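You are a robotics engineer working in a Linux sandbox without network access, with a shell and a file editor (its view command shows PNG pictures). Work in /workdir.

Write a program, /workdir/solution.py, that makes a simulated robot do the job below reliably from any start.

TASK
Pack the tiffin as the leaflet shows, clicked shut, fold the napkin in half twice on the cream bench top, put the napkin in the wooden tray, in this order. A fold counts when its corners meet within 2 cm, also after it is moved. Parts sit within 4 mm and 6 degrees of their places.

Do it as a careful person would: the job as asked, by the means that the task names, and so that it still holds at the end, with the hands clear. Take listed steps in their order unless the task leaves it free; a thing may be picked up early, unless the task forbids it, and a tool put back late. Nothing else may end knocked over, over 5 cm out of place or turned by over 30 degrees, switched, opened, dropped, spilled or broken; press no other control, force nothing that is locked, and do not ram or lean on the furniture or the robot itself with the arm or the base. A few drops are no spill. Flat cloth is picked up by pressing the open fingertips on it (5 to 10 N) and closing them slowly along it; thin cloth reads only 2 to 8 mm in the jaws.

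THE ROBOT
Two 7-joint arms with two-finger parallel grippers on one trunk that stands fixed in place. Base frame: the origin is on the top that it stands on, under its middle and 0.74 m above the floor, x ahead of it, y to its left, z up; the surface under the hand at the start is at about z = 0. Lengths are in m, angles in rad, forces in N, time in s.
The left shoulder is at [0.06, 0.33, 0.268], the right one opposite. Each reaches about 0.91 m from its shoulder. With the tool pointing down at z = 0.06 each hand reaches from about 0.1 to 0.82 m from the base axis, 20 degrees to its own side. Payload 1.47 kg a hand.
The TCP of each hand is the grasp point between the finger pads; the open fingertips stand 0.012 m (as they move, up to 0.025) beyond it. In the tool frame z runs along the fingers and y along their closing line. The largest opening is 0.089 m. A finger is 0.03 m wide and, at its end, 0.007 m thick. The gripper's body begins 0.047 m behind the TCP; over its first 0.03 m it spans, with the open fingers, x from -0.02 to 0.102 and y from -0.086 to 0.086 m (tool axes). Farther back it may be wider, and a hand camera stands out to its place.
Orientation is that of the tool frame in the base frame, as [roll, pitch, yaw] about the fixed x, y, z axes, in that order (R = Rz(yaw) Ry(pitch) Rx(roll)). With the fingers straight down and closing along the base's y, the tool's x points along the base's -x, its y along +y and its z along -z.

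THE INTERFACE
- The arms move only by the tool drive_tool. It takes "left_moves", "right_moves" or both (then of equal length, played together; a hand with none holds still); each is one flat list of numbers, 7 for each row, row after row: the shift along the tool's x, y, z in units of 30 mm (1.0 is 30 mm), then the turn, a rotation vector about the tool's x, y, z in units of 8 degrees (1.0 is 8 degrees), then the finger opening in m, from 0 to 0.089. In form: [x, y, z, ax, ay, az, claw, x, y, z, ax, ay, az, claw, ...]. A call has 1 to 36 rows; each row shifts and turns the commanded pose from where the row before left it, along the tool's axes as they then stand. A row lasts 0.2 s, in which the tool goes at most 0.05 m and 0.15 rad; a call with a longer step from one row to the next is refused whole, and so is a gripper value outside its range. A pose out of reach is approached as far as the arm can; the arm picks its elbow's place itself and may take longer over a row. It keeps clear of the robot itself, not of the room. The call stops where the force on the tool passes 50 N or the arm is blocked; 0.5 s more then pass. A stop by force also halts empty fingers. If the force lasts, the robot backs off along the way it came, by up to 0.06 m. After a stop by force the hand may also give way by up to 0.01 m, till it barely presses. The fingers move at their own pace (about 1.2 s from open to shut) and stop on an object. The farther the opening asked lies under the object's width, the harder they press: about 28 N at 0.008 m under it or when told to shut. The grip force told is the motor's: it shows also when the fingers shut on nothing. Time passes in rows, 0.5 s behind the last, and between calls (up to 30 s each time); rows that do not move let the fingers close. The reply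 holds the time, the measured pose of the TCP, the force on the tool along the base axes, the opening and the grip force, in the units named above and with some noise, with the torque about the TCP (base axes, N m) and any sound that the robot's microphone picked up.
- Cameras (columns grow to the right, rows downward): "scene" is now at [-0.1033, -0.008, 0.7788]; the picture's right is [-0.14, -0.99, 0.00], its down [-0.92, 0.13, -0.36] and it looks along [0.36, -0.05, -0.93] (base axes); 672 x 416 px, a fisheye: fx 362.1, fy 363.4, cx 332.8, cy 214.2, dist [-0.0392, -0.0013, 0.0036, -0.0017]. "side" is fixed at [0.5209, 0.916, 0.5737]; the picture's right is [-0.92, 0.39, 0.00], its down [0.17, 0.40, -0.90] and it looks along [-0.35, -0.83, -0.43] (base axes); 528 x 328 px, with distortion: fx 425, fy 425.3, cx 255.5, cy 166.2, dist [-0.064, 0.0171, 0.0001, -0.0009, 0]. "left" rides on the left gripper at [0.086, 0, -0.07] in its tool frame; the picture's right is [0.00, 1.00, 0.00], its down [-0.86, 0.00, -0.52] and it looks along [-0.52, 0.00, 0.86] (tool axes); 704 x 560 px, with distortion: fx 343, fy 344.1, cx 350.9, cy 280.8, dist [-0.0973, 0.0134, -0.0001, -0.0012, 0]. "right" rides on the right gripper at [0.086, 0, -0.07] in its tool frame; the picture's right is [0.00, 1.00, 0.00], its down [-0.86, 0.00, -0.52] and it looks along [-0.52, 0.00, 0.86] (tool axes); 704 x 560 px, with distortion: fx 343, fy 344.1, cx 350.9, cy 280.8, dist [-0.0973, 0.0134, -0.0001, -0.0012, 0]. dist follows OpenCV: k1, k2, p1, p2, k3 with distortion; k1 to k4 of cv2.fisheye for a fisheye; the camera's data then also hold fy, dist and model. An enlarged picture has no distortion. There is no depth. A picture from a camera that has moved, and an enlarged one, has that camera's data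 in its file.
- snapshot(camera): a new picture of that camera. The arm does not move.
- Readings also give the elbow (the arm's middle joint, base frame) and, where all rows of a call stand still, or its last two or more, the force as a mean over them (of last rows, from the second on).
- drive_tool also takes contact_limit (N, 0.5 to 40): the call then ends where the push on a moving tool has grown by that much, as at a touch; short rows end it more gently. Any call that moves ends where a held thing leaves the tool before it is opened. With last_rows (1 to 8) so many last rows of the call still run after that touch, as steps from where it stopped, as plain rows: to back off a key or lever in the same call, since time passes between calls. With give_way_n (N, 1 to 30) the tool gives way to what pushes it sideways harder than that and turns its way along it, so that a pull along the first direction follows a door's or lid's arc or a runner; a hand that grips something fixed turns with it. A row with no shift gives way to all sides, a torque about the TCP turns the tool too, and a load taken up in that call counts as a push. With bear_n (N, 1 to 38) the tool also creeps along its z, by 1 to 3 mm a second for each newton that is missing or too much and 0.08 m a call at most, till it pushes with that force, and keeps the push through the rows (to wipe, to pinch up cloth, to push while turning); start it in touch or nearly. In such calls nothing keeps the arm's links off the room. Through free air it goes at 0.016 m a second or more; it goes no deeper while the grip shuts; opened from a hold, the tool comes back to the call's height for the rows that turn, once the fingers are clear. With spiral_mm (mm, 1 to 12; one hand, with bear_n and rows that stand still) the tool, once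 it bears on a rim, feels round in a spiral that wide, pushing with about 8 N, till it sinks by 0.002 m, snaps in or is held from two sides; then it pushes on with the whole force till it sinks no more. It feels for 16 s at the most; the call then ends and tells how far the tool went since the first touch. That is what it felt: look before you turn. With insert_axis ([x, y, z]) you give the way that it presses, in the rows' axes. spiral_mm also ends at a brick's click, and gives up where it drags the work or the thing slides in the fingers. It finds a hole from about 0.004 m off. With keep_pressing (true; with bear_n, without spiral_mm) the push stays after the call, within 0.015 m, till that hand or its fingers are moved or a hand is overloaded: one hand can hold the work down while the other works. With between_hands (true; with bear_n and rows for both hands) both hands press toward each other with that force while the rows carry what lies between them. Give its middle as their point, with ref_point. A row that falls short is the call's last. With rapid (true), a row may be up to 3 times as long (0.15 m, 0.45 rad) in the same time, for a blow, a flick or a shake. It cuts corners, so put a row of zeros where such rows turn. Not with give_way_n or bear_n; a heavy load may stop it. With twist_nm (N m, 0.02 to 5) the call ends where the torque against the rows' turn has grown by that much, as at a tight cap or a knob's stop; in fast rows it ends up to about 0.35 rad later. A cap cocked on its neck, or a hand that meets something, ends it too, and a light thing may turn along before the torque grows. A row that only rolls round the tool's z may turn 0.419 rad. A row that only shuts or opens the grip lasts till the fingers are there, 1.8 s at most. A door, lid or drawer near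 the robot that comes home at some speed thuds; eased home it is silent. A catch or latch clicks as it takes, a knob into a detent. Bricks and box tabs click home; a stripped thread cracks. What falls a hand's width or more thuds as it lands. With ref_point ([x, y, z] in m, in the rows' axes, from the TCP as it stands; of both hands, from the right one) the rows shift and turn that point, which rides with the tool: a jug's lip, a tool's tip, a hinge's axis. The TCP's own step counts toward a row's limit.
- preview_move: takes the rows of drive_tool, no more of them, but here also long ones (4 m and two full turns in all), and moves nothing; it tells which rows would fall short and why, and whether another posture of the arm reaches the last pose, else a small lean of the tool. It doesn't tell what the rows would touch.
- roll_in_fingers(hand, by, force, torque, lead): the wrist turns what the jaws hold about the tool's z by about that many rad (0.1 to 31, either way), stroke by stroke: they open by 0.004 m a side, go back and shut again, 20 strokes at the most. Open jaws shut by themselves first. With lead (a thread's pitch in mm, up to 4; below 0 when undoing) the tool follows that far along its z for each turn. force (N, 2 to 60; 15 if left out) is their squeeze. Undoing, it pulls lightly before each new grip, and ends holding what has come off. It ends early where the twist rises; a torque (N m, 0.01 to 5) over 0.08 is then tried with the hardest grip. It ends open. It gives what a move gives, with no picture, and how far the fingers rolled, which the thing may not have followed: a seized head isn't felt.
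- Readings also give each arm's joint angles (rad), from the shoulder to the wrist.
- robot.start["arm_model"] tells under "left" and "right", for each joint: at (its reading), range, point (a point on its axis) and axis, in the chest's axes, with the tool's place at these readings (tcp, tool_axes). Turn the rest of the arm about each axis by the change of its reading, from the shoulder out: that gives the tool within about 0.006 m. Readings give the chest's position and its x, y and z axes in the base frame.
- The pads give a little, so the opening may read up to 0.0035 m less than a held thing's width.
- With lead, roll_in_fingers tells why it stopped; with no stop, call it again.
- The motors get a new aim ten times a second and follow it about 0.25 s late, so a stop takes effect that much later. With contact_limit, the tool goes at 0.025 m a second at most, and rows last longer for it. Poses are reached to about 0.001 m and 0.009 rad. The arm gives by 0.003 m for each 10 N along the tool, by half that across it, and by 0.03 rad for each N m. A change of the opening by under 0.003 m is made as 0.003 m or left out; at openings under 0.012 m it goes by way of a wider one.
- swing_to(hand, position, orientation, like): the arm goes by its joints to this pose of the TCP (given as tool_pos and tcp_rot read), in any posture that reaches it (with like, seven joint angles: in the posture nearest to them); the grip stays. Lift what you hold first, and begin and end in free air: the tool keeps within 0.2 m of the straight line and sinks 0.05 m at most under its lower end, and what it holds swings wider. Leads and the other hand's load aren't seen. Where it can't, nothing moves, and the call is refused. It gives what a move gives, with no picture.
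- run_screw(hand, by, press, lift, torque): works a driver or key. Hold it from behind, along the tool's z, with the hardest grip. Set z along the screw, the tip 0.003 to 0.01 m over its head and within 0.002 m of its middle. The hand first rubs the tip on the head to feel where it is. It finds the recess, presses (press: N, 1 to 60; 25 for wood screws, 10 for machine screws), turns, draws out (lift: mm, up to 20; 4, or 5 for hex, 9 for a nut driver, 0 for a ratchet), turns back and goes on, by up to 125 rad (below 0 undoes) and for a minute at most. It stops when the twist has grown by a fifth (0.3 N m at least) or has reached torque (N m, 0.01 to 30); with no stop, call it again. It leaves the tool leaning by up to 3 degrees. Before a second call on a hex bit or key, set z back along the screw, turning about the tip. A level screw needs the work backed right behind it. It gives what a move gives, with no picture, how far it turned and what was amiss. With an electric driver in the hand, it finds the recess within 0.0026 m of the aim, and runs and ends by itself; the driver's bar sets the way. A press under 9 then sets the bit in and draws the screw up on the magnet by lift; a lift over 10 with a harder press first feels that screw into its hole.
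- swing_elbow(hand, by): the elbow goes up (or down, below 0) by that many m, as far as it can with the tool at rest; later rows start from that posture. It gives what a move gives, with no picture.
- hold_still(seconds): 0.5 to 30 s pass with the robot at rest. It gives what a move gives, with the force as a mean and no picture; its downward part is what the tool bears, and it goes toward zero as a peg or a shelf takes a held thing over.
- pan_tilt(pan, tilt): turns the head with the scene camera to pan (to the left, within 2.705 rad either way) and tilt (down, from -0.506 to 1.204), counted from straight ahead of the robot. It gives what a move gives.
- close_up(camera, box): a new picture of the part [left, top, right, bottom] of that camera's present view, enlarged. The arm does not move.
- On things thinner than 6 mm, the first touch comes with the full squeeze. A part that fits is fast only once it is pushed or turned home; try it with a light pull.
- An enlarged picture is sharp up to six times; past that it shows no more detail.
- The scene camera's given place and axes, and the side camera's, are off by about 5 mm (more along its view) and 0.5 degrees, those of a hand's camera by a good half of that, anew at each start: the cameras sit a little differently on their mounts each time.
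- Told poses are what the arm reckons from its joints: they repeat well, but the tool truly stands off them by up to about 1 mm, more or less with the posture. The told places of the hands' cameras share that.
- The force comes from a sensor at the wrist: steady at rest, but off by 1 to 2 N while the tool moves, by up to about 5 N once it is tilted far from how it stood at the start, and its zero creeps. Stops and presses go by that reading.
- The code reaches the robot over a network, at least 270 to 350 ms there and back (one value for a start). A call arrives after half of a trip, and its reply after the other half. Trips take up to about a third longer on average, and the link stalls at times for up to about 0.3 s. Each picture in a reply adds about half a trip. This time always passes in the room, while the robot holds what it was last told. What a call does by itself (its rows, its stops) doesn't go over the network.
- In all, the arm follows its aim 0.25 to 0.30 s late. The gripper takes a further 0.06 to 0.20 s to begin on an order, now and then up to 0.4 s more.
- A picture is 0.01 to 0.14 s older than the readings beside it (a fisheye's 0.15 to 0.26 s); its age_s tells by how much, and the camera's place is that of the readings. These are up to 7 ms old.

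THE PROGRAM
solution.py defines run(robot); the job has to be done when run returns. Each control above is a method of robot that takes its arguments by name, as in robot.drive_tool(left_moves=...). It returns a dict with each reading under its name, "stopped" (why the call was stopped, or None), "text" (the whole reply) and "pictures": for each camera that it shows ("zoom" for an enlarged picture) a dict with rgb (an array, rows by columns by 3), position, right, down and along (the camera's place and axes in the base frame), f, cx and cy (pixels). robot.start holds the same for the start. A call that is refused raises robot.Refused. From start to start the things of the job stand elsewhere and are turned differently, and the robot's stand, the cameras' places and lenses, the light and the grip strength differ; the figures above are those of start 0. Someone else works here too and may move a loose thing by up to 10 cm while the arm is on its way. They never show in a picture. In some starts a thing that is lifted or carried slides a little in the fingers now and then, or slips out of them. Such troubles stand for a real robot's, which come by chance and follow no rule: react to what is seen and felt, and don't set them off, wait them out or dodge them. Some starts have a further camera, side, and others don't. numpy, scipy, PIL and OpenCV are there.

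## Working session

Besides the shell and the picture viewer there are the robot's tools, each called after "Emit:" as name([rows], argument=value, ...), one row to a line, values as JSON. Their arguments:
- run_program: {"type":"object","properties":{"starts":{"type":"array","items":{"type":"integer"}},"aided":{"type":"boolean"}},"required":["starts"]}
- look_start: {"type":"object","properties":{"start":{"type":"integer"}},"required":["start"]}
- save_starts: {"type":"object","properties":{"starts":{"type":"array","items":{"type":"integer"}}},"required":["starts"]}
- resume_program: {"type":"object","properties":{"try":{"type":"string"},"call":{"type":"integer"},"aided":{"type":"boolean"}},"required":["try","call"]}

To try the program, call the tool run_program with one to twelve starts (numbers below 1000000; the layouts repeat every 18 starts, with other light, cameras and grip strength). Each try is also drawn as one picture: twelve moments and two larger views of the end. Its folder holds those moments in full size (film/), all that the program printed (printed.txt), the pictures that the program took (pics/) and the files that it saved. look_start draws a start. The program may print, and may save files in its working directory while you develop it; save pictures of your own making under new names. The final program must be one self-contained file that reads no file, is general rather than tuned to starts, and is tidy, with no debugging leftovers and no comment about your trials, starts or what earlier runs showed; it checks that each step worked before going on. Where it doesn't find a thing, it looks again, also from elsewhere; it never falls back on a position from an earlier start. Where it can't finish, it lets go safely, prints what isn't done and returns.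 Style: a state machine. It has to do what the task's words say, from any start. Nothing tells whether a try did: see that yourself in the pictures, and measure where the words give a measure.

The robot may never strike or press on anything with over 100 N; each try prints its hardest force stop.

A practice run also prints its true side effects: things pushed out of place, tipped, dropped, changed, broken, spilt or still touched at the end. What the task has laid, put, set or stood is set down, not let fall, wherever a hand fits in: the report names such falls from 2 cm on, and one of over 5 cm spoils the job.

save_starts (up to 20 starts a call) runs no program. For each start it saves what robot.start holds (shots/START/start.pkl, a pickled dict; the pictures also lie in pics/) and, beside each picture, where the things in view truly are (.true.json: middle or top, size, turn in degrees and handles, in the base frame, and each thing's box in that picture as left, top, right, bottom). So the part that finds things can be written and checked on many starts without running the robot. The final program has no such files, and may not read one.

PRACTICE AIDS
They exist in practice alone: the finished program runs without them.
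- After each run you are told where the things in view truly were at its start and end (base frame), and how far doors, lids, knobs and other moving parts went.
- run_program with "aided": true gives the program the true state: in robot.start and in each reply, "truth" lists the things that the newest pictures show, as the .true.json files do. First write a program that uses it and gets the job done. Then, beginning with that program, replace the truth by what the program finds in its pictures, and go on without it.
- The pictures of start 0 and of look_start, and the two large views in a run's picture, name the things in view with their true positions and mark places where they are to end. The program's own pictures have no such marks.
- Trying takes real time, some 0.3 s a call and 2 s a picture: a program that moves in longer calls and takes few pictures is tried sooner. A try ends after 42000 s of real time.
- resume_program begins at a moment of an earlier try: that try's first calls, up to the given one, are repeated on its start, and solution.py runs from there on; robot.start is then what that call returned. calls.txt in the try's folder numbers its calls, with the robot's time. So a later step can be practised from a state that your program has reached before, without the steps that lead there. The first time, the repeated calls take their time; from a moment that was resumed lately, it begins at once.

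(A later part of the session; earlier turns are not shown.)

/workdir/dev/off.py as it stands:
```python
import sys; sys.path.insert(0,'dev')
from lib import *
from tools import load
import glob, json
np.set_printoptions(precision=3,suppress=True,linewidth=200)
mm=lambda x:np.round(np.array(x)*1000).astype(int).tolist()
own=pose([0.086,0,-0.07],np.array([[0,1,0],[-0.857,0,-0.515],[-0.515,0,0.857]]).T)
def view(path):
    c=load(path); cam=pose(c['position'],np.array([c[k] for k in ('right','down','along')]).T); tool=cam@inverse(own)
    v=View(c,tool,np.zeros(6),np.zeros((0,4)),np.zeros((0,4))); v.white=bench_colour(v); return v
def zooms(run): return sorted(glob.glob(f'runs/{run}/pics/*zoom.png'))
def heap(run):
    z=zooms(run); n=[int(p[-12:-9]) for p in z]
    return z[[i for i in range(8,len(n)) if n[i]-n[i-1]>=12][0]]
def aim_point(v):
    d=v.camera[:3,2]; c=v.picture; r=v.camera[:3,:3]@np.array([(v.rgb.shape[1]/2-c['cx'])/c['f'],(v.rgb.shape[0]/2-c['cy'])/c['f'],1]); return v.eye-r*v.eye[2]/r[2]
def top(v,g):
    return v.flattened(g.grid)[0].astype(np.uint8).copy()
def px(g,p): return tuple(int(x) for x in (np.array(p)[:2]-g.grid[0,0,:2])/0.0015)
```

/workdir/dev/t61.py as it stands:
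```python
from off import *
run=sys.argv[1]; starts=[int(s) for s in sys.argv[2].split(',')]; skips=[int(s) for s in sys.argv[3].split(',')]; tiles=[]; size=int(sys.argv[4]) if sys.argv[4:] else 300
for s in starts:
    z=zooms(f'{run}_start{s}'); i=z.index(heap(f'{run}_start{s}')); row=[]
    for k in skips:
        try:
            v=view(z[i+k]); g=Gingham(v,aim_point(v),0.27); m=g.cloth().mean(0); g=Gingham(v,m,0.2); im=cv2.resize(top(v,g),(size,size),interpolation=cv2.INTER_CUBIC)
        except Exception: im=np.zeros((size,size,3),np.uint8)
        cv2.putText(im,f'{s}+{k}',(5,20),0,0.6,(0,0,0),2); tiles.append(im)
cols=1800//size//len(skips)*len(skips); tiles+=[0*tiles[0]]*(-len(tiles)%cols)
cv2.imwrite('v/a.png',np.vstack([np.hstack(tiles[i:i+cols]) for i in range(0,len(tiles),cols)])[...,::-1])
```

Emit:
run_program(starts=[0,1,2,3,4,5,6,7,8,11,15,17], aided=true)

```text
start 0: the program ran to its end; ended at 479 s after 182 calls; force stops 0; side effects: none; picture: runs/104_start0/film.png
truly, at the start (base frame, m): tiffin carrier middle [0.337, -0.1, 0.077], turned -47.0 degrees; yellow tin middle [0.459, 0.267, 0.029], turned -85.0 degrees; green tin middle [0.467, 0.115, 0.029], turned -90.0 degrees; red tin middle [0.35, 0.235, 0.029], turned -90.0 degrees; pickle pot middle [0.26, 0.272, 0.022], turned -90.0 degrees; steel cover middle [0.35, 0.115, 0.022], turned -90.0 degrees; tiffin spoon middle [0.209, 0.27, 0.066], turned -90.0 degrees; salt pot middle [0.26, 0.208, 0.027], turned -90.0 degrees; pickle lid middle [0.26, 0.145, 0.016], turned 90.0 degrees; carrying handle middle [0.113, 0.155, 0.007], turned -118.0 degrees; salt lid middle [0.26, 0.077, 0.016], turned 90.0 degrees; napkin middle [0.356, -0.279, 0.014], its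 own corners [[0.338, -0.331, 0.001], [0.257, -0.278, 0.03], [0.316, -0.133, 0.001], [0.498, -0.3, 0.0]], 40% lying open; cream bench top top [0.332, -0.175, 0.0], turned 90.0 degrees; napkin tray top [0.311, -0.555, 0.005], turned -101.0 degrees; leaflet middle [0.589, -0.278, 0.133], turned -95.0 degrees; yellow chopping board middle [0.352, 0.175, 0.023], turned -90.0 degrees
truly, at the end (base frame, m): tiffin carrier middle [0.393, 0.422, 0.077], turned -46.0 degrees; yellow tin middle [0.459, 0.267, 0.029], turned -85.0 degrees; green tin middle [0.467, 0.115, 0.029], turned -90.0 degrees; red tin middle [0.35, 0.235, 0.029], turned -90.0 degrees; pickle pot middle [0.26, 0.272, 0.022], turned -90.0 degrees; steel cover middle [0.35, 0.115, 0.022], turned -90.0 degrees; tiffin spoon middle [0.209, 0.27, 0.066], turned -90.0 degrees; salt pot middle [0.26, 0.208, 0.027], turned -90.0 degrees; pickle lid middle [0.26, 0.145, 0.016], turned 90.0 degrees; carrying handle middle [0.113, 0.155, 0.007], turned -118.0 degrees; salt lid middle [0.26, 0.077, 0.016], turned 90.0 degrees; napkin middle [0.281, -0.063, 0.004], its own corners [[0.352, 0.017, 0.003], [0.344, 0.01, 0.001], [0.354, 0.001, 0.001], [0.364, 0.003, 0.003]], 27% lying open; cream bench top top [0.332, -0.175, 0.0], turned 90.0 degrees; napkin tray top [0.311, -0.555, 0.005], turned -101.0 degrees; yellow chopping board middle [0.352, 0.175, 0.023], turned -90.0 degrees; leaflet middle [0.585, -0.276, 0.133], turned -96.0 degrees
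d60 fast: cleared 1 [spread the napkin no longer lies as it did ] spreads 2 S short[8,10] along[1,4] z4 | sense 1 48: 13 -1 0; 12: 49 0 0; 4: 59 -1 8; 4: 62 -1 11; w [36, 36] hung x[14,8,3] y[14,13,5] | quarter x[12,2,-8] y[14,16,7] =21 |

start 1: the program ran to its end; ended at 339 s after 128 calls; force stops 0; side effects: none; picture: runs/104_start1/film.png
truly, at the start (base frame, m): tiffin carrier middle [0.271, 0.029, 0.077], turned -91.0 degrees; yellow tin middle [0.462, 0.327, 0.029], turned -92.0 degrees; green tin middle [0.457, 0.207, 0.029], turned -92.0 degrees; red tin middle [0.345, 0.332, 0.029], turned -92.0 degrees; pickle pot middle [0.257, 0.372, 0.022], turned -92.0 degrees; steel cover middle [0.336, 0.185, 0.022], turned 90.0 degrees; tiffin spoon middle [0.206, 0.372, 0.066], turned -92.0 degrees; salt pot middle [0.254, 0.308, 0.027], turned -92.0 degrees; pickle lid middle [0.251, 0.245, 0.016], turned 88.0 degrees; carrying handle middle [0.156, 0.197, 0.014], turned 128.0 degrees; salt lid middle [0.249, 0.177, 0.016], turned 88.0 degrees; napkin middle [0.356, -0.18, 0.014], its own corners [[0.338, -0.231, 0.001], [0.256, -0.178, 0.03], [0.315, -0.033, 0.001], [0.505, -0.216, 0.003]], 41% lying open; cream bench top top [0.332, -0.075, 0.0], turned 90.0 degrees; napkin tray top [0.317, -0.454, 0.005], turned -84.0 degrees; leaflet middle [0.603, -0.175, 0.133], turned -87.0 degrees; yellow chopping board middle [0.345, 0.272, 0.023], turned -92.0 degrees
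truly, at the end (base frame, m): tiffin carrier middle [0.382, 0.52, 0.077], turned -91.0 degrees; yellow tin middle [0.462, 0.327, 0.029], turned -92.0 degrees; green tin middle [0.457, 0.207, 0.029], turned -92.0 degrees; red tin middle [0.345, 0.332, 0.029], turned -92.0 degrees; pickle pot middle [0.257, 0.372, 0.022], turned -92.0 degrees; steel cover middle [0.336, 0.185, 0.022], turned 90.0 degrees; tiffin spoon middle [0.206, 0.372, 0.066], turned -92.0 degrees; salt pot middle [0.254, 0.308, 0.027], turned -92.0 degrees; pickle lid middle [0.251, 0.245, 0.016], turned 88.0 degrees; carrying handle middle [0.156, 0.197, 0.014], turned 128.0 degrees; salt lid middle [0.249, 0.177, 0.016], turned 88.0 degrees; napkin middle [0.296, -0.092, 0.004], its own corners [[0.234, -0.017, 0.001], [0.219, -0.021, 0.003], [0.204, -0.035, 0.001], [0.224, -0.028, 0.001]], 27% lying open; cream bench top top [0.332, -0.075, 0.0], turned 90.0 degrees; napkin tray top [0.317, -0.454, 0.005], turned -84.0 degrees; leaflet middle [0.603, -0.175, 0.133], turned -87.0 degrees; yellow chopping board middle [0.345, 0.272, 0.023], turned -92.0 degrees
d60 fast: spreads 1 S short[6,7] along[-8,-5] z4 | sense -1 49: 12 0 0; 11: 50 0 6; 4: 52 1 7; 4: 54 1 8; w [108, 37] hung x[17,5,-1] y[16,6,1] | quarter x[15,-5,-15] y[14,7,-4] =35 |

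start 2: the program ran to its end; ended at 404 s after 150 calls; force stops 0; side effects: none; picture: runs/104_start2/film.png
truly, at the start (base frame, m): tiffin carrier middle [0.328, 0.181, 0.077], turned -31.0 degrees; yellow tin middle [0.467, 0.535, 0.029], turned -90.0 degrees; green tin middle [0.467, 0.415, 0.029], turned -90.0 degrees; red tin middle [0.35, 0.535, 0.029], turned -90.0 degrees; pickle pot middle [0.26, 0.572, 0.022], turned -90.0 degrees; steel cover middle [0.35, 0.415, 0.022], turned -90.0 degrees; tiffin spoon middle [0.209, 0.57, 0.066], turned -90.0 degrees; salt pot middle [0.26, 0.508, 0.027], turned -90.0 degrees; pickle lid middle [0.26, 0.445, 0.016], turned 90.0 degrees; carrying handle middle [0.17, 0.498, 0.015], turned 160.0 degrees; salt lid middle [0.26, 0.377, 0.016], turned 90.0 degrees; napkin middle [0.355, 0.018, 0.015], its own corners [[0.338, -0.031, 0.001], [0.257, 0.022, 0.03], [0.317, 0.166, 0.009], [0.483, -0.006, 0.001]], 41% lying open; cream bench top top [0.332, 0.125, 0.0], turned 90.0 degrees; napkin tray top [0.319, -0.227, 0.005], turned -88.0 degrees; leaflet middle [0.598, 0.008, 0.133], turned -87.0 degrees; red tape gun middle [0.241, 0.939, 0.029], turned 10.0 degrees
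truly, at the end (base frame, m): tiffin carrier middle [0.4, 0.71, 0.077], turned -29.0 degrees; yellow tin middle [0.467, 0.535, 0.029], turned -90.0 degrees; green tin middle [0.467, 0.415, 0.029], turned -90.0 degrees; red tin middle [0.35, 0.535, 0.029], turned -90.0 degrees; pickle pot middle [0.26, 0.572, 0.022], turned -90.0 degrees; steel cover middle [0.35, 0.415, 0.022], turned -90.0 degrees; tiffin spoon middle [0.209, 0.57, 0.066], turned -90.0 degrees; salt pot middle [0.26, 0.508, 0.027], turned -90.0 degrees; pickle lid middle [0.26, 0.445, 0.016], turned 90.0 degrees; carrying handle middle [0.17, 0.498, 0.015], turned 160.0 degrees; salt lid middle [0.26, 0.377, 0.016], turned 90.0 degrees; napkin middle [0.372, 0.09, 0.003], its own corners [[0.307, 0.161, 0.001], [0.292, 0.159, 0.003], [0.28, 0.147, 0.002], [0.301, 0.156, 0.002]], 27% lying open; cream bench top top [0.332, 0.125, 0.0], turned 90.0 degrees; napkin tray top [0.319, -0.227, 0.005], turned -88.0 degrees; leaflet middle [0.598, 0.008, 0.133], turned -87.0 degrees; wooden tray middle [0.319, -0.227, 0.011], turned -88.0 degrees
d48 P0: cleared 1 spreads 1 S short[3,3] along[-8,-4] z3 | sense -1 47: 15 0 2; 11: 47 -1 2; 4: 53 1 6; 4: 56 0 8; w [108, 36] hung x[14,2,-2] y[17,1,-1] | quarter x[13,-9,-15] y[11,4,-1] =30 |

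start 3: the program ran to its end; ended at 439 s after 159 calls; force stops 0; side effects: none; picture: runs/104_start3/film.png
truly, at the start (base frame, m): tiffin carrier middle [0.334, 0.198, 0.077], turned -71.0 degrees; yellow tin middle [0.467, 0.535, 0.029], turned -90.0 degrees; green tin middle [0.467, 0.415, 0.029], turned -90.0 degrees; red tin middle [0.35, 0.535, 0.029], turned -90.0 degrees; pickle pot middle [0.26, 0.572, 0.022], turned -90.0 degrees; steel cover middle [0.35, 0.415, 0.022], turned -90.0 degrees; tiffin spoon middle [0.209, 0.57, 0.066], turned -90.0 degrees; salt pot middle [0.26, 0.508, 0.027], turned -90.0 degrees; pickle lid middle [0.26, 0.445, 0.016], turned 90.0 degrees; carrying handle middle [0.138, 0.514, 0.007], turned -94.0 degrees; salt lid middle [0.26, 0.377, 0.016], turned 90.0 degrees; napkin middle [0.355, 0.02, 0.015], its own corners [[0.338, -0.031, 0.001], [0.256, 0.022, 0.03], [0.313, 0.161, 0.019], [0.499, -0.002, 0.0]], 39% lying open; cream bench top top [0.332, 0.125, 0.0], turned 90.0 degrees; napkin tray top [0.329, -0.225, 0.005], turned -90.0 degrees; leaflet middle [0.591, 0.012, 0.133], turned -92.0 degrees; red tape gun middle [0.241, 0.939, 0.029], turned 10.0 degrees
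truly, at the end (base frame, m): tiffin carrier middle [0.382, 0.715, 0.077], turned -73.0 degrees; yellow tin middle [0.467, 0.535, 0.029], turned -90.0 degrees; green tin middle [0.467, 0.415, 0.029], turned -90.0 degrees; red tin middle [0.35, 0.535, 0.029], turned -90.0 degrees; pickle pot middle [0.26, 0.572, 0.022], turned -90.0 degrees; steel cover middle [0.35, 0.415, 0.022], turned -90.0 degrees; tiffin spoon middle [0.209, 0.57, 0.066], turned -90.0 degrees; salt pot middle [0.26, 0.508, 0.027], turned -90.0 degrees; pickle lid middle [0.26, 0.445, 0.016], turned 90.0 degrees; carrying handle middle [0.138, 0.514, 0.007], turned -94.0 degrees; salt lid middle [0.26, 0.377, 0.016], turned 90.0 degrees; napkin middle [0.36, 0.107, 0.003], its own corners [[0.297, 0.18, 0.001], [0.29, 0.185, 0.004], [0.276, 0.179, 0.001], [0.287, 0.169, 0.001]], 26% lying open; cream bench top top [0.332, 0.125, 0.0], turned 90.0 degrees; napkin tray top [0.329, -0.225, 0.005], turned -90.0 degrees; leaflet middle [0.59, 0.012, 0.133], turned -92.0 degrees; wooden tray middle [0.329, -0.225, 0.011], turned -90.0 degrees
d60 f4: cleared 1 spreads 1 S short[5,1] along[-7,-2] z4 | sense -1 46: 14 0 -1; 11: 48 1 3; 3: 52 2 2; 3: 50 2 2; w [82, 27] hung x[15,9,3] y[6,14,1] | quarter x[14,3,-7] y[6,16,5] =21 |

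start 4: the program ran to its end; ended at 418 s after 157 calls; force stops 0; side effects: none; picture: runs/104_start4/film.png
truly, at the start (base frame, m): tiffin carrier middle [0.328, 0.012, 0.077], turned 55.0 degrees; yellow tin middle [0.467, 0.335, 0.029], turned -90.0 degrees; green tin middle [0.467, 0.215, 0.029], turned -90.0 degrees; red tin middle [0.35, 0.335, 0.029], turned -90.0 degrees; pickle pot middle [0.26, 0.372, 0.022], turned -90.0 degrees; steel cover middle [0.35, 0.215, 0.022], turned -90.0 degrees; tiffin spoon middle [0.209, 0.37, 0.066], turned -90.0 degrees; salt pot middle [0.26, 0.308, 0.027], turned -90.0 degrees; pickle lid middle [0.26, 0.245, 0.016], turned 90.0 degrees; carrying handle middle [0.113, 0.197, 0.007], turned -28.0 degrees; salt lid middle [0.26, 0.177, 0.016], turned 90.0 degrees; napkin middle [0.356, -0.179, 0.015], its own corners [[0.338, -0.231, 0.001], [0.256, -0.178, 0.03], [0.315, -0.034, 0.006], [0.496, -0.2, 0.0]], 40% lying open; cream bench top top [0.332, -0.075, 0.0], turned 90.0 degrees; napkin tray top [0.312, -0.454, 0.005], turned -92.0 degrees; leaflet middle [0.592, -0.15, 0.133], turned -95.0 degrees; yellow chopping board middle [0.352, 0.275, 0.023], turned -90.0 degrees
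truly, at the end (base frame, m): tiffin carrier middle [0.424, 0.542, 0.077], turned 70.0 degrees; yellow tin middle [0.467, 0.335, 0.029], turned -90.0 degrees; green tin middle [0.467, 0.215, 0.029], turned -90.0 degrees; red tin middle [0.35, 0.335, 0.029], turned -90.0 degrees; pickle pot middle [0.26, 0.372, 0.022], turned -90.0 degrees; steel cover middle [0.35, 0.215, 0.022], turned -90.0 degrees; tiffin spoon middle [0.209, 0.37, 0.066], turned -90.0 degrees; salt pot middle [0.26, 0.308, 0.027], turned -90.0 degrees; pickle lid middle [0.26, 0.245, 0.016], turned 90.0 degrees; carrying handle middle [0.113, 0.197, 0.007], turned -28.0 degrees; salt lid middle [0.26, 0.177, 0.016], turned 90.0 degrees; napkin middle [0.279, -0.108, 0.006], its own corners [[0.22, -0.027, 0.001], [0.208, -0.017, 0.003], [0.166, -0.105, 0.001], [0.2, -0.117, 0.001]], 30% lying open; cream bench top top [0.332, -0.075, 0.0], turned 90.0 degrees; napkin tray top [0.312, -0.454, 0.005], turned -92.0 degrees; leaflet middle [0.59, -0.149, 0.133], turned -95.0 degrees; yellow chopping board middle [0.352, 0.275, 0.023], turned -90.0 degrees
d60 n40: cleared 1 spreads 1 S short[5,4] along[-6,-2] z4 | sense -1 30: 11 1 0; 12: 27 1 2; 2: 43 1 14; 2: 43 1 13; w [23, 92] hung x[46,33,3] y[83,91,13] | quarter x[48,15,-11] y[85,99,11] =100 | [check_quarter: the corners of the second fold do not meet]

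start 5: the program ran to its end; ended at 420 s after 135 calls; force stops 0; side effects: none; picture: runs/104_start5/film.png
truly, at the start (base frame, m): tiffin carrier middle [0.271, 0.188, 0.077], turned -104.0 degrees; yellow tin middle [0.459, 0.515, 0.029], turned -94.0 degrees; green tin middle [0.451, 0.395, 0.029], turned -94.0 degrees; red tin middle [0.343, 0.523, 0.029], turned -94.0 degrees; pickle pot middle [0.255, 0.566, 0.022], turned -94.0 degrees; steel cover middle [0.334, 0.403, 0.022], turned -94.0 degrees; tiffin spoon middle [0.204, 0.568, 0.066], turned -94.0 degrees; salt pot middle [0.251, 0.502, 0.027], turned -94.0 degrees; pickle lid middle [0.246, 0.44, 0.016], turned 86.0 degrees; carrying handle middle [0.153, 0.507, 0.014], turned 143.0 degrees; salt lid middle [0.242, 0.372, 0.016], turned 86.0 degrees; napkin middle [0.356, 0.021, 0.014], its own corners [[0.338, -0.031, 0.001], [0.256, 0.022, 0.03], [0.314, 0.165, 0.01], [0.506, -0.016, 0.003]], 42% lying open; cream bench top top [0.332, 0.125, 0.0], turned 90.0 degrees; napkin tray top [0.326, -0.224, 0.005], turned -88.0 degrees; leaflet middle [0.615, 0.078, 0.133], turned -91.0 degrees; red tape gun middle [0.241, 0.939, 0.029], turned 10.0 degrees
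truly, at the end (base frame, m): tiffin carrier middle [0.376, 0.711, 0.077], turned -104.0 degrees; yellow tin middle [0.459, 0.515, 0.029], turned -94.0 degrees; green tin middle [0.451, 0.395, 0.029], turned -94.0 degrees; red tin middle [0.343, 0.523, 0.029], turned -94.0 degrees; pickle pot middle [0.255, 0.566, 0.022], turned -94.0 degrees; steel cover middle [0.334, 0.403, 0.022], turned -94.0 degrees; tiffin spoon middle [0.204, 0.568, 0.066], turned -94.0 degrees; salt pot middle [0.251, 0.502, 0.027], turned -94.0 degrees; pickle lid middle [0.246, 0.44, 0.016], turned 86.0 degrees; carrying handle middle [0.153, 0.507, 0.014], turned 143.0 degrees; salt lid middle [0.242, 0.372, 0.016], turned 86.0 degrees; napkin middle [0.411, 0.089, 0.003], its own corners [[0.348, 0.157, 0.001], [0.331, 0.154, 0.004], [0.318, 0.146, 0.001], [0.339, 0.153, 0.001]], 27% lying open; cream bench top top [0.332, 0.125, 0.0], turned 90.0 degrees; napkin tray top [0.326, -0.224, 0.005], turned -88.0 degrees; leaflet middle [0.615, 0.078, 0.133], turned -91.0 degrees; wooden tray middle [0.326, -0.224, 0.011], turned -88.0 degrees
d60 f14: spreads 1 S short[5,3] along[-9,-7] z4 | sense -1 49: 24 -2 1; 13: 47 -2 4; 3: 59 2 7; 3: 59 1 7; w [29, 29] hung x[15,3,-2] y[13,4,0] | quarter x[14,-8,-17] y[7,2,-1] =32 |

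start 6: the program ran to its end; ended at 408 s after 159 calls; force stops 0; side effects: none; picture: runs/104_start6/film.png
truly, at the start (base frame, m): tiffin carrier middle [0.325, -0.078, 0.077], turned 115.0 degrees; yellow tin middle [0.459, 0.233, 0.029], turned -90.0 degrees; green tin middle [0.458, 0.113, 0.029], turned -90.0 degrees; red tin middle [0.342, 0.266, 0.029], turned 176.0 degrees; pickle pot middle [0.252, 0.271, 0.022], turned -90.0 degrees; steel cover middle [0.341, 0.114, 0.022], turned -90.0 degrees; tiffin spoon middle [0.201, 0.27, 0.066], turned -90.0 degrees; salt pot middle [0.224, 0.213, 0.027], turned 171.0 degrees; pickle lid middle [0.252, 0.144, 0.016], turned 90.0 degrees; carrying handle middle [0.146, 0.168, 0.007], turned 102.0 degrees; salt lid middle [0.251, 0.076, 0.016], turned 90.0 degrees; napkin middle [0.355, -0.281, 0.014], its own corners [[0.338, -0.331, 0.001], [0.257, -0.277, 0.03], [0.315, -0.147, 0.022], [0.478, -0.305, 0.001]], 39% lying open; cream bench top top [0.332, -0.175, 0.0], turned 90.0 degrees; napkin tray top [0.26, -0.611, 0.005], turned -93.0 degrees; yellow chopping board middle [0.344, 0.174, 0.023], turned -90.0 degrees; leaflet middle [0.577, -0.263, 0.133], turned -92.0 degrees
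truly, at the end (base frame, m): tiffin carrier middle [0.414, 0.443, 0.077], turned 114.0 degrees; yellow tin middle [0.459, 0.233, 0.029], turned -90.0 degrees; green tin middle [0.458, 0.113, 0.029], turned -90.0 degrees; red tin middle [0.342, 0.266, 0.029], turned 176.0 degrees; pickle pot middle [0.252, 0.271, 0.022], turned -90.0 degrees; steel cover middle [0.341, 0.114, 0.022], turned -90.0 degrees; tiffin spoon middle [0.201, 0.27, 0.066], turned -90.0 degrees; salt pot middle [0.224, 0.213, 0.027], turned 171.0 degrees; pickle lid middle [0.252, 0.144, 0.016], turned 90.0 degrees; carrying handle middle [0.146, 0.168, 0.007], turned 102.0 degrees; salt lid middle [0.251, 0.076, 0.016], turned 90.0 degrees; napkin middle [0.306, -0.12, 0.006], its own corners [[0.256, -0.028, 0.001], [0.237, -0.042, 0.001], [0.209, -0.114, 0.012], [0.225, -0.101, 0.001]], 28% lying open; cream bench top top [0.332, -0.175, 0.0], turned 90.0 degrees; napkin tray top [0.26, -0.611, 0.005], turned -93.0 degrees; leaflet middle [0.577, -0.263, 0.133], turned -92.0 degrees; yellow chopping board middle [0.344, 0.174, 0.023], turned -90.0 degrees
d48 n40: cleared 1 spreads 1 S short[6,5] along[-7,-4] z5 | sense -1 30: 10 1 0; 12: 28 0 0; 4: 32 0 0; 2: 35 0 3; w [19, 37] hung x[43,35,0] y[69,61,0] | quarter x[27,11,-19] y[72,59,-14] =99 |

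start 7: the program ran to its end; ended at 304 s after 129 calls; force stops 0; side effects: none; picture: runs/104_start7/film.png
truly, at the start (base frame, m): tiffin carrier middle [0.37, 0.217, 0.077], turned 174.0 degrees; yellow tin middle [0.467, 0.535, 0.029], turned -90.0 degrees; green tin middle [0.466, 0.392, 0.029], turned 170.0 degrees; red tin middle [0.35, 0.535, 0.029], turned -90.0 degrees; pickle pot middle [0.26, 0.572, 0.022], turned -90.0 degrees; steel cover middle [0.35, 0.415, 0.022], turned -90.0 degrees; tiffin spoon middle [0.209, 0.57, 0.066], turned -90.0 degrees; salt pot middle [0.26, 0.508, 0.027], turned -90.0 degrees; pickle lid middle [0.26, 0.445, 0.016], turned 90.0 degrees; carrying handle middle [0.105, 0.463, 0.007], turned -61.0 degrees; salt lid middle [0.236, 0.345, 0.014], turned 68.0 degrees; napkin middle [0.356, 0.02, 0.014], its own corners [[0.338, -0.031, 0.001], [0.256, 0.022, 0.03], [0.316, 0.167, 0.002], [0.502, -0.007, 0.0]], 41% lying open; cream bench top top [0.332, 0.125, 0.0], turned 90.0 degrees; napkin tray top [0.332, -0.26, 0.005], turned -90.0 degrees; leaflet middle [0.598, 0.063, 0.133], turned -93.0 degrees; red tape gun middle [0.241, 0.939, 0.029], turned 10.0 degrees
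truly, at the end (base frame, m): tiffin carrier middle [0.392, 0.759, 0.077], turned 167.0 degrees; yellow tin middle [0.467, 0.535, 0.029], turned -90.0 degrees; green tin middle [0.466, 0.392, 0.029], turned 170.0 degrees; red tin middle [0.35, 0.535, 0.029], turned -90.0 degrees; pickle pot middle [0.26, 0.572, 0.022], turned -90.0 degrees; steel cover middle [0.35, 0.415, 0.022], turned -90.0 degrees; tiffin spoon middle [0.209, 0.57, 0.066], turned -90.0 degrees; salt pot middle [0.26, 0.508, 0.027], turned -90.0 degrees; pickle lid middle [0.26, 0.445, 0.016], turned 90.0 degrees; carrying handle middle [0.105, 0.463, 0.007], turned -61.0 degrees; salt lid middle [0.236, 0.345, 0.014], turned 68.0 degrees; napkin middle [0.333, 0.026, 0.011], its own corners [[0.311, -0.022, 0.001], [0.22, 0.015, 0.032], [0.314, 0.184, 0.001], [0.502, -0.007, 0.0]], 46% lying open; cream bench top top [0.332, 0.125, 0.0], turned 90.0 degrees; napkin tray top [0.332, -0.26, 0.005], turned -90.0 degrees; leaflet middle [0.597, 0.064, 0.133], turned -94.0 degrees; wooden tray middle [0.332, -0.26, 0.011], turned -90.0 degrees
d48 n85: cleared 1 [spread the napkin no longer lies as it did ] [spread the napkin no longer lies as it did ] [spread the napkin no longer lies as it did ] spreads 2 
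  File "solution.py", line 2351, in by_edges
    span = place_of(pair[1].pose - pair[0].pose)
                    
TypeError: 'NoneType' object is not subscriptable

start 8: the program ran to its end; ended at 362 s after 132 calls; force stops 0; side effects: none; picture: runs/104_start8/film.png
truly, at the start (base frame, m): tiffin carrier middle [0.311, 0.247, 0.077], turned 177.0 degrees; yellow tin middle [0.456, 0.579, 0.029], turned -6.0 degrees; green tin middle [0.466, 0.393, 0.029], turned -22.0 degrees; red tin middle [0.337, 0.558, 0.029], turned -2.0 degrees; pickle pot middle [0.25, 0.57, 0.022], turned -88.0 degrees; steel cover middle [0.346, 0.416, 0.022], turned -88.0 degrees; tiffin spoon middle [0.199, 0.566, 0.066], turned -88.0 degrees; salt pot middle [0.253, 0.506, 0.027], turned -88.0 degrees; pickle lid middle [0.255, 0.443, 0.016], turned 92.0 degrees; carrying handle middle [0.112, 0.441, 0.007], turned -34.0 degrees; salt lid middle [0.257, 0.375, 0.016], turned 92.0 degrees; napkin middle [0.355, 0.021, 0.014], its own corners [[0.338, -0.031, 0.001], [0.256, 0.022, 0.03], [0.315, 0.167, 0.001], [0.493, 0.004, 0.0]], 40% lying open; cream bench top top [0.332, 0.125, 0.0], turned 90.0 degrees; napkin tray top [0.315, -0.224, 0.005], turned -90.0 degrees; leaflet middle [0.579, 0.043, 0.133], turned -85.0 degrees; red tape gun middle [0.241, 0.939, 0.029], turned 10.0 degrees
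truly, at the end (base frame, m): tiffin carrier middle [0.395, 0.758, 0.077], turned 174.0 degrees; yellow tin middle [0.456, 0.579, 0.029], turned -6.0 degrees; green tin middle [0.466, 0.393, 0.029], turned -22.0 degrees; red tin middle [0.337, 0.558, 0.029], turned -2.0 degrees; pickle pot middle [0.25, 0.57, 0.022], turned -88.0 degrees; steel cover middle [0.346, 0.416, 0.022], turned -88.0 degrees; tiffin spoon middle [0.199, 0.566, 0.066], turned -88.0 degrees; salt pot middle [0.253, 0.506, 0.027], turned -88.0 degrees; pickle lid middle [0.255, 0.443, 0.016], turned 92.0 degrees; carrying handle middle [0.112, 0.441, 0.007], turned -34.0 degrees; salt lid middle [0.257, 0.375, 0.016], turned 92.0 degrees; napkin middle [0.345, 0.141, 0.003], its own corners [[0.264, 0.193, 0.001], [0.244, 0.177, 0.003], [0.236, 0.161, 0.001], [0.259, 0.183, 0.003]], 28% lying open; cream bench top top [0.332, 0.125, 0.0], turned 90.0 degrees; napkin tray top [0.315, -0.224, 0.005], turned -90.0 degrees; leaflet middle [0.579, 0.043, 0.133], turned -85.0 degrees; wooden tray middle [0.315, -0.224, 0.011], turned -90.0 degrees
d60 P0: cleared 1 spreads 1 S short[9,2] along[-8,-5] z3 | sense -1 48: 13 0 2; 11: 48 0 4; 4: 54 1 4; 3: 53 1 4; w [31, 35] hung x[16,-5,-5] y[15,2,-7] | quarter x[14,-16,-25] y[12,0,-7] =43 |

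start 11: the program ran to its end; ended at 446 s after 143 calls; force stops 0; side effects: none; picture: runs/104_start11/film.png
truly, at the start (base frame, m): tiffin carrier middle [0.324, 0.013, 0.077], turned -7.0 degrees; yellow tin middle [0.467, 0.335, 0.029], turned -90.0 degrees; green tin middle [0.467, 0.215, 0.029], turned -90.0 degrees; red tin middle [0.35, 0.335, 0.029], turned -90.0 degrees; pickle pot middle [0.268, 0.374, 0.022], turned -116.0 degrees; steel cover middle [0.35, 0.215, 0.022], turned -90.0 degrees; tiffin spoon middle [0.209, 0.37, 0.066], turned -90.0 degrees; salt pot middle [0.26, 0.308, 0.027], turned -90.0 degrees; pickle lid middle [0.26, 0.245, 0.016], turned 90.0 degrees; carrying handle middle [0.147, 0.217, 0.013], turned 21.0 degrees; salt lid middle [0.26, 0.177, 0.016], turned 90.0 degrees; napkin middle [0.357, -0.18, 0.014], its own corners [[0.338, -0.231, 0.001], [0.256, -0.178, 0.03], [0.318, -0.038, 0.02], [0.507, -0.217, 0.003]], 42% lying open; cream bench top top [0.332, -0.075, 0.0], turned 90.0 degrees; napkin tray top [0.307, -0.456, 0.005], turned -82.0 degrees; leaflet middle [0.602, -0.094, 0.133], turned -87.0 degrees; yellow chopping board middle [0.352, 0.275, 0.023], turned -90.0 degrees
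truly, at the end (base frame, m): tiffin carrier middle [0.407, 0.516, 0.077], turned -15.0 degrees; yellow tin middle [0.467, 0.335, 0.029], turned -90.0 degrees; green tin middle [0.467, 0.215, 0.029], turned -90.0 degrees; red tin middle [0.35, 0.335, 0.029], turned -90.0 degrees; pickle pot middle [0.268, 0.374, 0.022], turned -116.0 degrees; steel cover middle [0.35, 0.215, 0.022], turned -90.0 degrees; tiffin spoon middle [0.209, 0.37, 0.066], turned -90.0 degrees; salt pot middle [0.26, 0.308, 0.027], turned -90.0 degrees; pickle lid middle [0.26, 0.245, 0.016], turned 90.0 degrees; carrying handle middle [0.147, 0.217, 0.013], turned 21.0 degrees; salt lid middle [0.26, 0.177, 0.016], turned 90.0 degrees; napkin middle [0.294, -0.081, 0.003], its own corners [[0.229, -0.009, 0.001], [0.216, -0.01, 0.004], [0.205, -0.02, 0.001], [0.223, -0.015, 0.001]], 27% lying open; cream bench top top [0.332, -0.075, 0.0], turned 90.0 degrees; napkin tray top [0.307, -0.456, 0.005], turned -82.0 degrees; leaflet middle [0.602, -0.094, 0.133], turned -87.0 degrees; yellow chopping board middle [0.352, 0.275, 0.023], turned -90.0 degrees
d48 n85: spreads 1 S short[5,4] along[-8,-5] z3 | sense -1 63: 21 -1 1; 12: 73 -1 2; 3: 75 -2 2; 3: 73 -3 2; w [99, 27] hung x[13,0,-1] y[15,4,-1] | quarter x[11,-7,-13] y[10,5,0] =26 |

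start 15: the program ran to its end; ended at 381 s after 141 calls; force stops 1, the hardest at 74 N; side effects: none; picture: runs/104_start15/film.png
truly, at the start (base frame, m): tiffin carrier middle [0.364, 0.229, 0.077], turned 69.0 degrees; yellow tin middle [0.467, 0.535, 0.029], turned -90.0 degrees; green tin middle [0.467, 0.415, 0.029], turned -90.0 degrees; red tin middle [0.35, 0.535, 0.029], turned -90.0 degrees; pickle pot middle [0.26, 0.572, 0.022], turned -90.0 degrees; steel cover middle [0.35, 0.415, 0.022], turned -90.0 degrees; tiffin spoon middle [0.209, 0.57, 0.066], turned -90.0 degrees; salt pot middle [0.26, 0.508, 0.027], turned -90.0 degrees; pickle lid middle [0.247, 0.419, 0.016], turned 20.0 degrees; carrying handle middle [0.141, 0.475, 0.007], turned 103.0 degrees; salt lid middle [0.224, 0.358, 0.016], turned 88.0 degrees; napkin middle [0.356, 0.02, 0.014], its own corners [[0.338, -0.031, 0.001], [0.256, 0.02, 0.026], [0.322, 0.168, 0.001], [0.48, -0.002, 0.001]], 40% lying open; cream bench top top [0.332, 0.125, 0.0], turned 90.0 degrees; napkin tray top [0.313, -0.199, 0.005], turned -80.0 degrees; leaflet middle [0.58, 0.026, 0.133], turned -91.0 degrees; red tape gun middle [0.241, 0.939, 0.029], turned 10.0 degrees
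truly, at the end (base frame, m): tiffin carrier middle [0.421, 0.729, 0.077], turned 69.0 degrees; yellow tin middle [0.467, 0.535, 0.029], turned -90.0 degrees; green tin middle [0.467, 0.415, 0.029], turned -90.0 degrees; red tin middle [0.35, 0.535, 0.029], turned -90.0 degrees; pickle pot middle [0.26, 0.572, 0.022], turned -90.0 degrees; steel cover middle [0.35, 0.415, 0.022], turned -90.0 degrees; tiffin spoon middle [0.209, 0.57, 0.066], turned -90.0 degrees; salt pot middle [0.26, 0.508, 0.027], turned -90.0 degrees; pickle lid middle [0.247, 0.419, 0.016], turned 20.0 degrees; carrying handle middle [0.141, 0.475, 0.007], turned 103.0 degrees; salt lid middle [0.224, 0.358, 0.016], turned 88.0 degrees; napkin middle [0.371, 0.114, 0.003], its own corners [[0.31, 0.189, 0.001], [0.299, 0.189, 0.004], [0.288, 0.184, 0.001], [0.305, 0.185, 0.001]], 26% lying open; cream bench top top [0.332, 0.125, 0.0], turned 90.0 degrees; napkin tray top [0.313, -0.199, 0.005], turned -80.0 degrees; leaflet middle [0.58, 0.026, 0.133], turned -91.0 degrees; wooden tray middle [0.313, -0.199, 0.011], turned -80.0 degrees
d48 f14: cleared 1 spreads 1 S short[5,2] along[-10,-7] z4 | sense -1 52: 61 3 -1; 11: 66 5 -1; 3: 65 6 -1; 3: 67 6 2; w [32, 32] hung x[15,5,3] y[8,5,5] | quarter x[11,-6,-11] y[5,4,0] =23 |

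start 17: the program ran to its end; ended at 395 s after 149 calls; force stops 0; side effects: none; picture: runs/104_start17/film.png
truly, at the start (base frame, m): tiffin carrier middle [0.309, 0.25, 0.077], turned -102.0 degrees; yellow tin middle [0.417, 0.585, 0.029], turned -90.0 degrees; green tin middle [0.417, 0.465, 0.029], turned -90.0 degrees; red tin middle [0.307, 0.613, 0.029], turned 103.0 degrees; pickle pot middle [0.21, 0.622, 0.022], turned -90.0 degrees; steel cover middle [0.307, 0.505, 0.022], turned -91.0 degrees; tiffin spoon middle [0.159, 0.62, 0.066], turned -90.0 degrees; salt pot middle [0.206, 0.509, 0.027], turned -4.0 degrees; pickle lid middle [0.295, 0.403, 0.016], turned 152.0 degrees; carrying handle middle [0.098, 0.454, 0.012], turned -44.0 degrees; salt lid middle [0.21, 0.427, 0.016], turned 90.0 degrees; napkin middle [0.306, 0.07, 0.015], its own corners [[0.288, 0.019, 0.001], [0.206, 0.072, 0.03], [0.262, 0.203, 0.031], [0.458, 0.036, 0.003]], 39% lying open; cream bench top top [0.282, 0.175, 0.0], turned 90.0 degrees; napkin tray top [0.264, -0.183, 0.005], turned -85.0 degrees; leaflet middle [0.555, 0.062, 0.133], turned -91.0 degrees; wooden tray middle [0.264, -0.183, 0.011], turned -85.0 degrees
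truly, at the end (base frame, m): tiffin carrier middle [0.378, 0.768, 0.077], turned -103.0 degrees; yellow tin middle [0.417, 0.585, 0.029], turned -90.0 degrees; green tin middle [0.417, 0.465, 0.029], turned -90.0 degrees; red tin middle [0.307, 0.613, 0.029], turned 103.0 degrees; pickle pot middle [0.21, 0.622, 0.022], turned -90.0 degrees; steel cover middle [0.307, 0.505, 0.022], turned -91.0 degrees; tiffin spoon middle [0.159, 0.62, 0.066], turned -90.0 degrees; salt pot middle [0.206, 0.509, 0.027], turned -4.0 degrees; pickle lid middle [0.295, 0.403, 0.016], turned 152.0 degrees; carrying handle middle [0.098, 0.454, 0.012], turned -44.0 degrees; salt lid middle [0.21, 0.427, 0.016], turned 90.0 degrees; napkin middle [0.338, 0.114, 0.005], its own corners [[0.284, 0.216, 0.001], [0.263, 0.192, 0.001], [0.233, 0.118, 0.01], [0.268, 0.103, 0.001]], 31% lying open; cream bench top top [0.282, 0.175, 0.0], turned 90.0 degrees; napkin tray top [0.264, -0.183, 0.005], turned -85.0 degrees; leaflet middle [0.555, 0.062, 0.133], turned -91.0 degrees; wooden tray middle [0.264, -0.183, 0.011], turned -85.0 degrees
d48 f4: [survey: the board is not to be seen] spreads 1 S short[20,7] along[-17,-10] z3 | sense -1 46: 13 0 0; 12: 47 4 7; 2: 52 4 8; 2: 49 5 7; w [24, 27] hung x[40,36,-2] y[65,61,-13] | quarter x[34,0,-22] y[72,89,-23] =114 | [check_quarter: the corners of the second fold do not meet]
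```

```bash
cd /workdir
grep -n -i "stop\|force" runs/104_start15/calls.txt | head; grep -n "room\|sight\|slide\|lean\|hang\|^[0-9]* w " runs/104_start{7,0,17,15}/log.txt | cut -c6-100 | tr '\n' ';'; python3 dev/t61.py 104 7,0,17 0,1,2,3,4,5 300
```

```text
104_start7/log.txt:12:163 room 5 52 0;104_start7/log.txt:13:163 slide left [-38, 14, 0] 0;104_start7/log.txt:15:216 lean 0.0 0.0 0.0;104_start7/log.txt:16:216 sight 0.86 [-1, -2];104_start7/log.txt:17:216 sight 0.32 [0, 1];104_start7/log.txt:19:251 lean 0.0 0.0 0.0;104_start7/log.txt:20:251 sight 0.87 [-2, -2];104_start7/log.txt:21:251 sight 0.32 [1, 0];104_start7/log.txt:23:286 lean 0.0 0.0 0.0;104_start7/log.txt:24:286 sight 0.87 [-3, -2];104_start7/log.txt:25:286 sight 0.29 [0, 1];104_start0/log.txt:12:147 room -1 45 0;104_start0/log.txt:13:147 slide left [-42, 35, 0] 0;104_start0/log.txt:19:206 lean 0.0 0.2 0.0;104_start0/log.txt:20:206 sight 0.85 [-1, 1];104_start0/log.txt:21:206 sight 0.43 [-1, 1];104_start0/log.txt:24:276 w [0.0021, 0.0016];104_start0/log.txt:25:288 hang True 0.1273;104_start0/log.txt:29:340 lean 0.0 0.0 0.0;104_start0/log.txt:30:340 sight 0.85 [-2, 2];104_start0/log.txt:31:340 sight 0.87 [1, 1];104_start0/log.txt:32:355 w [0.0021, 0.0021];104_start0/log.txt:33:363 hang True 0.1315;104_start0/log.txt:40:426 sight 0.87 [0, 0];104_start0/log.txt:41:426 sight 0.78 [-1, -4];104_start0/log.txt:42:446 w [0.0036, 0.0036];104_start17/log.txt:13:153 room 5 50 1;104_start17/log.txt:15:181 lean 0.0 0.0 0.0;104_start17/log.txt:16:181 sight 0.84 [0, 0];104_start17/log.txt:17:181 sight 0.82 [-1, 0];104_start17/log.txt:18:198 w [0.0024, 0.002];104_start17/log.txt:19:214 hang True 0.1318;104_start17/log.txt:23:264 lean 0.0 0.0 0.012;104_start17/log.txt:24:264 sight 0.85 [-1, -2];104_start17/log.txt:25:264 sight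 0.88 [2, 2];104_start17/log.txt:26:284 w [0.002, 0.002];104_start17/log.txt:27:290 hang True 0.119;104_start17/log.txt:31:344 sight 0.84 [-1, -2];104_start17/log.txt:32:344 sight 0.78 [0, -4];104_start17/log.txt:33:366 w [0.0024, 0.0027];104_start15/log.txt:7:110 room -2 37 0;104_start15/log.txt:8:110 slide left [-42, 35, 0] 0;104_start15/log.txt:10:164 lean 0.0 0.0 0.0;104_start15/log.txt:11:164 sight 0.88 [-1, 0];104_start15/log.txt:12:164 sight 0.81 [0, 0];104_start15/log.txt:13:185 w [0.0024, 0.0024];104_start15/log.txt:14:200 hang True 0.1324;104_start15/log.txt:19:252 lean 0.0 0.0 0.0;104_start15/log.txt:20:252 sight 0.87 [-1, -2];104_start15/log.txt:21:252 sight 0.87 [1, 0];104_start15/log.txt:22:268 w [0.0024, 0.0024];104_start15/log.txt:23:276 hang True 0.1333;104_start15/log.txt:27:317 sight 0.85 [1, -1];104_start15/log.txt:28:317 sight 0.83 [1, -4];104_start15/log.txt:29:357 w [0.0032, 0.0032];
```

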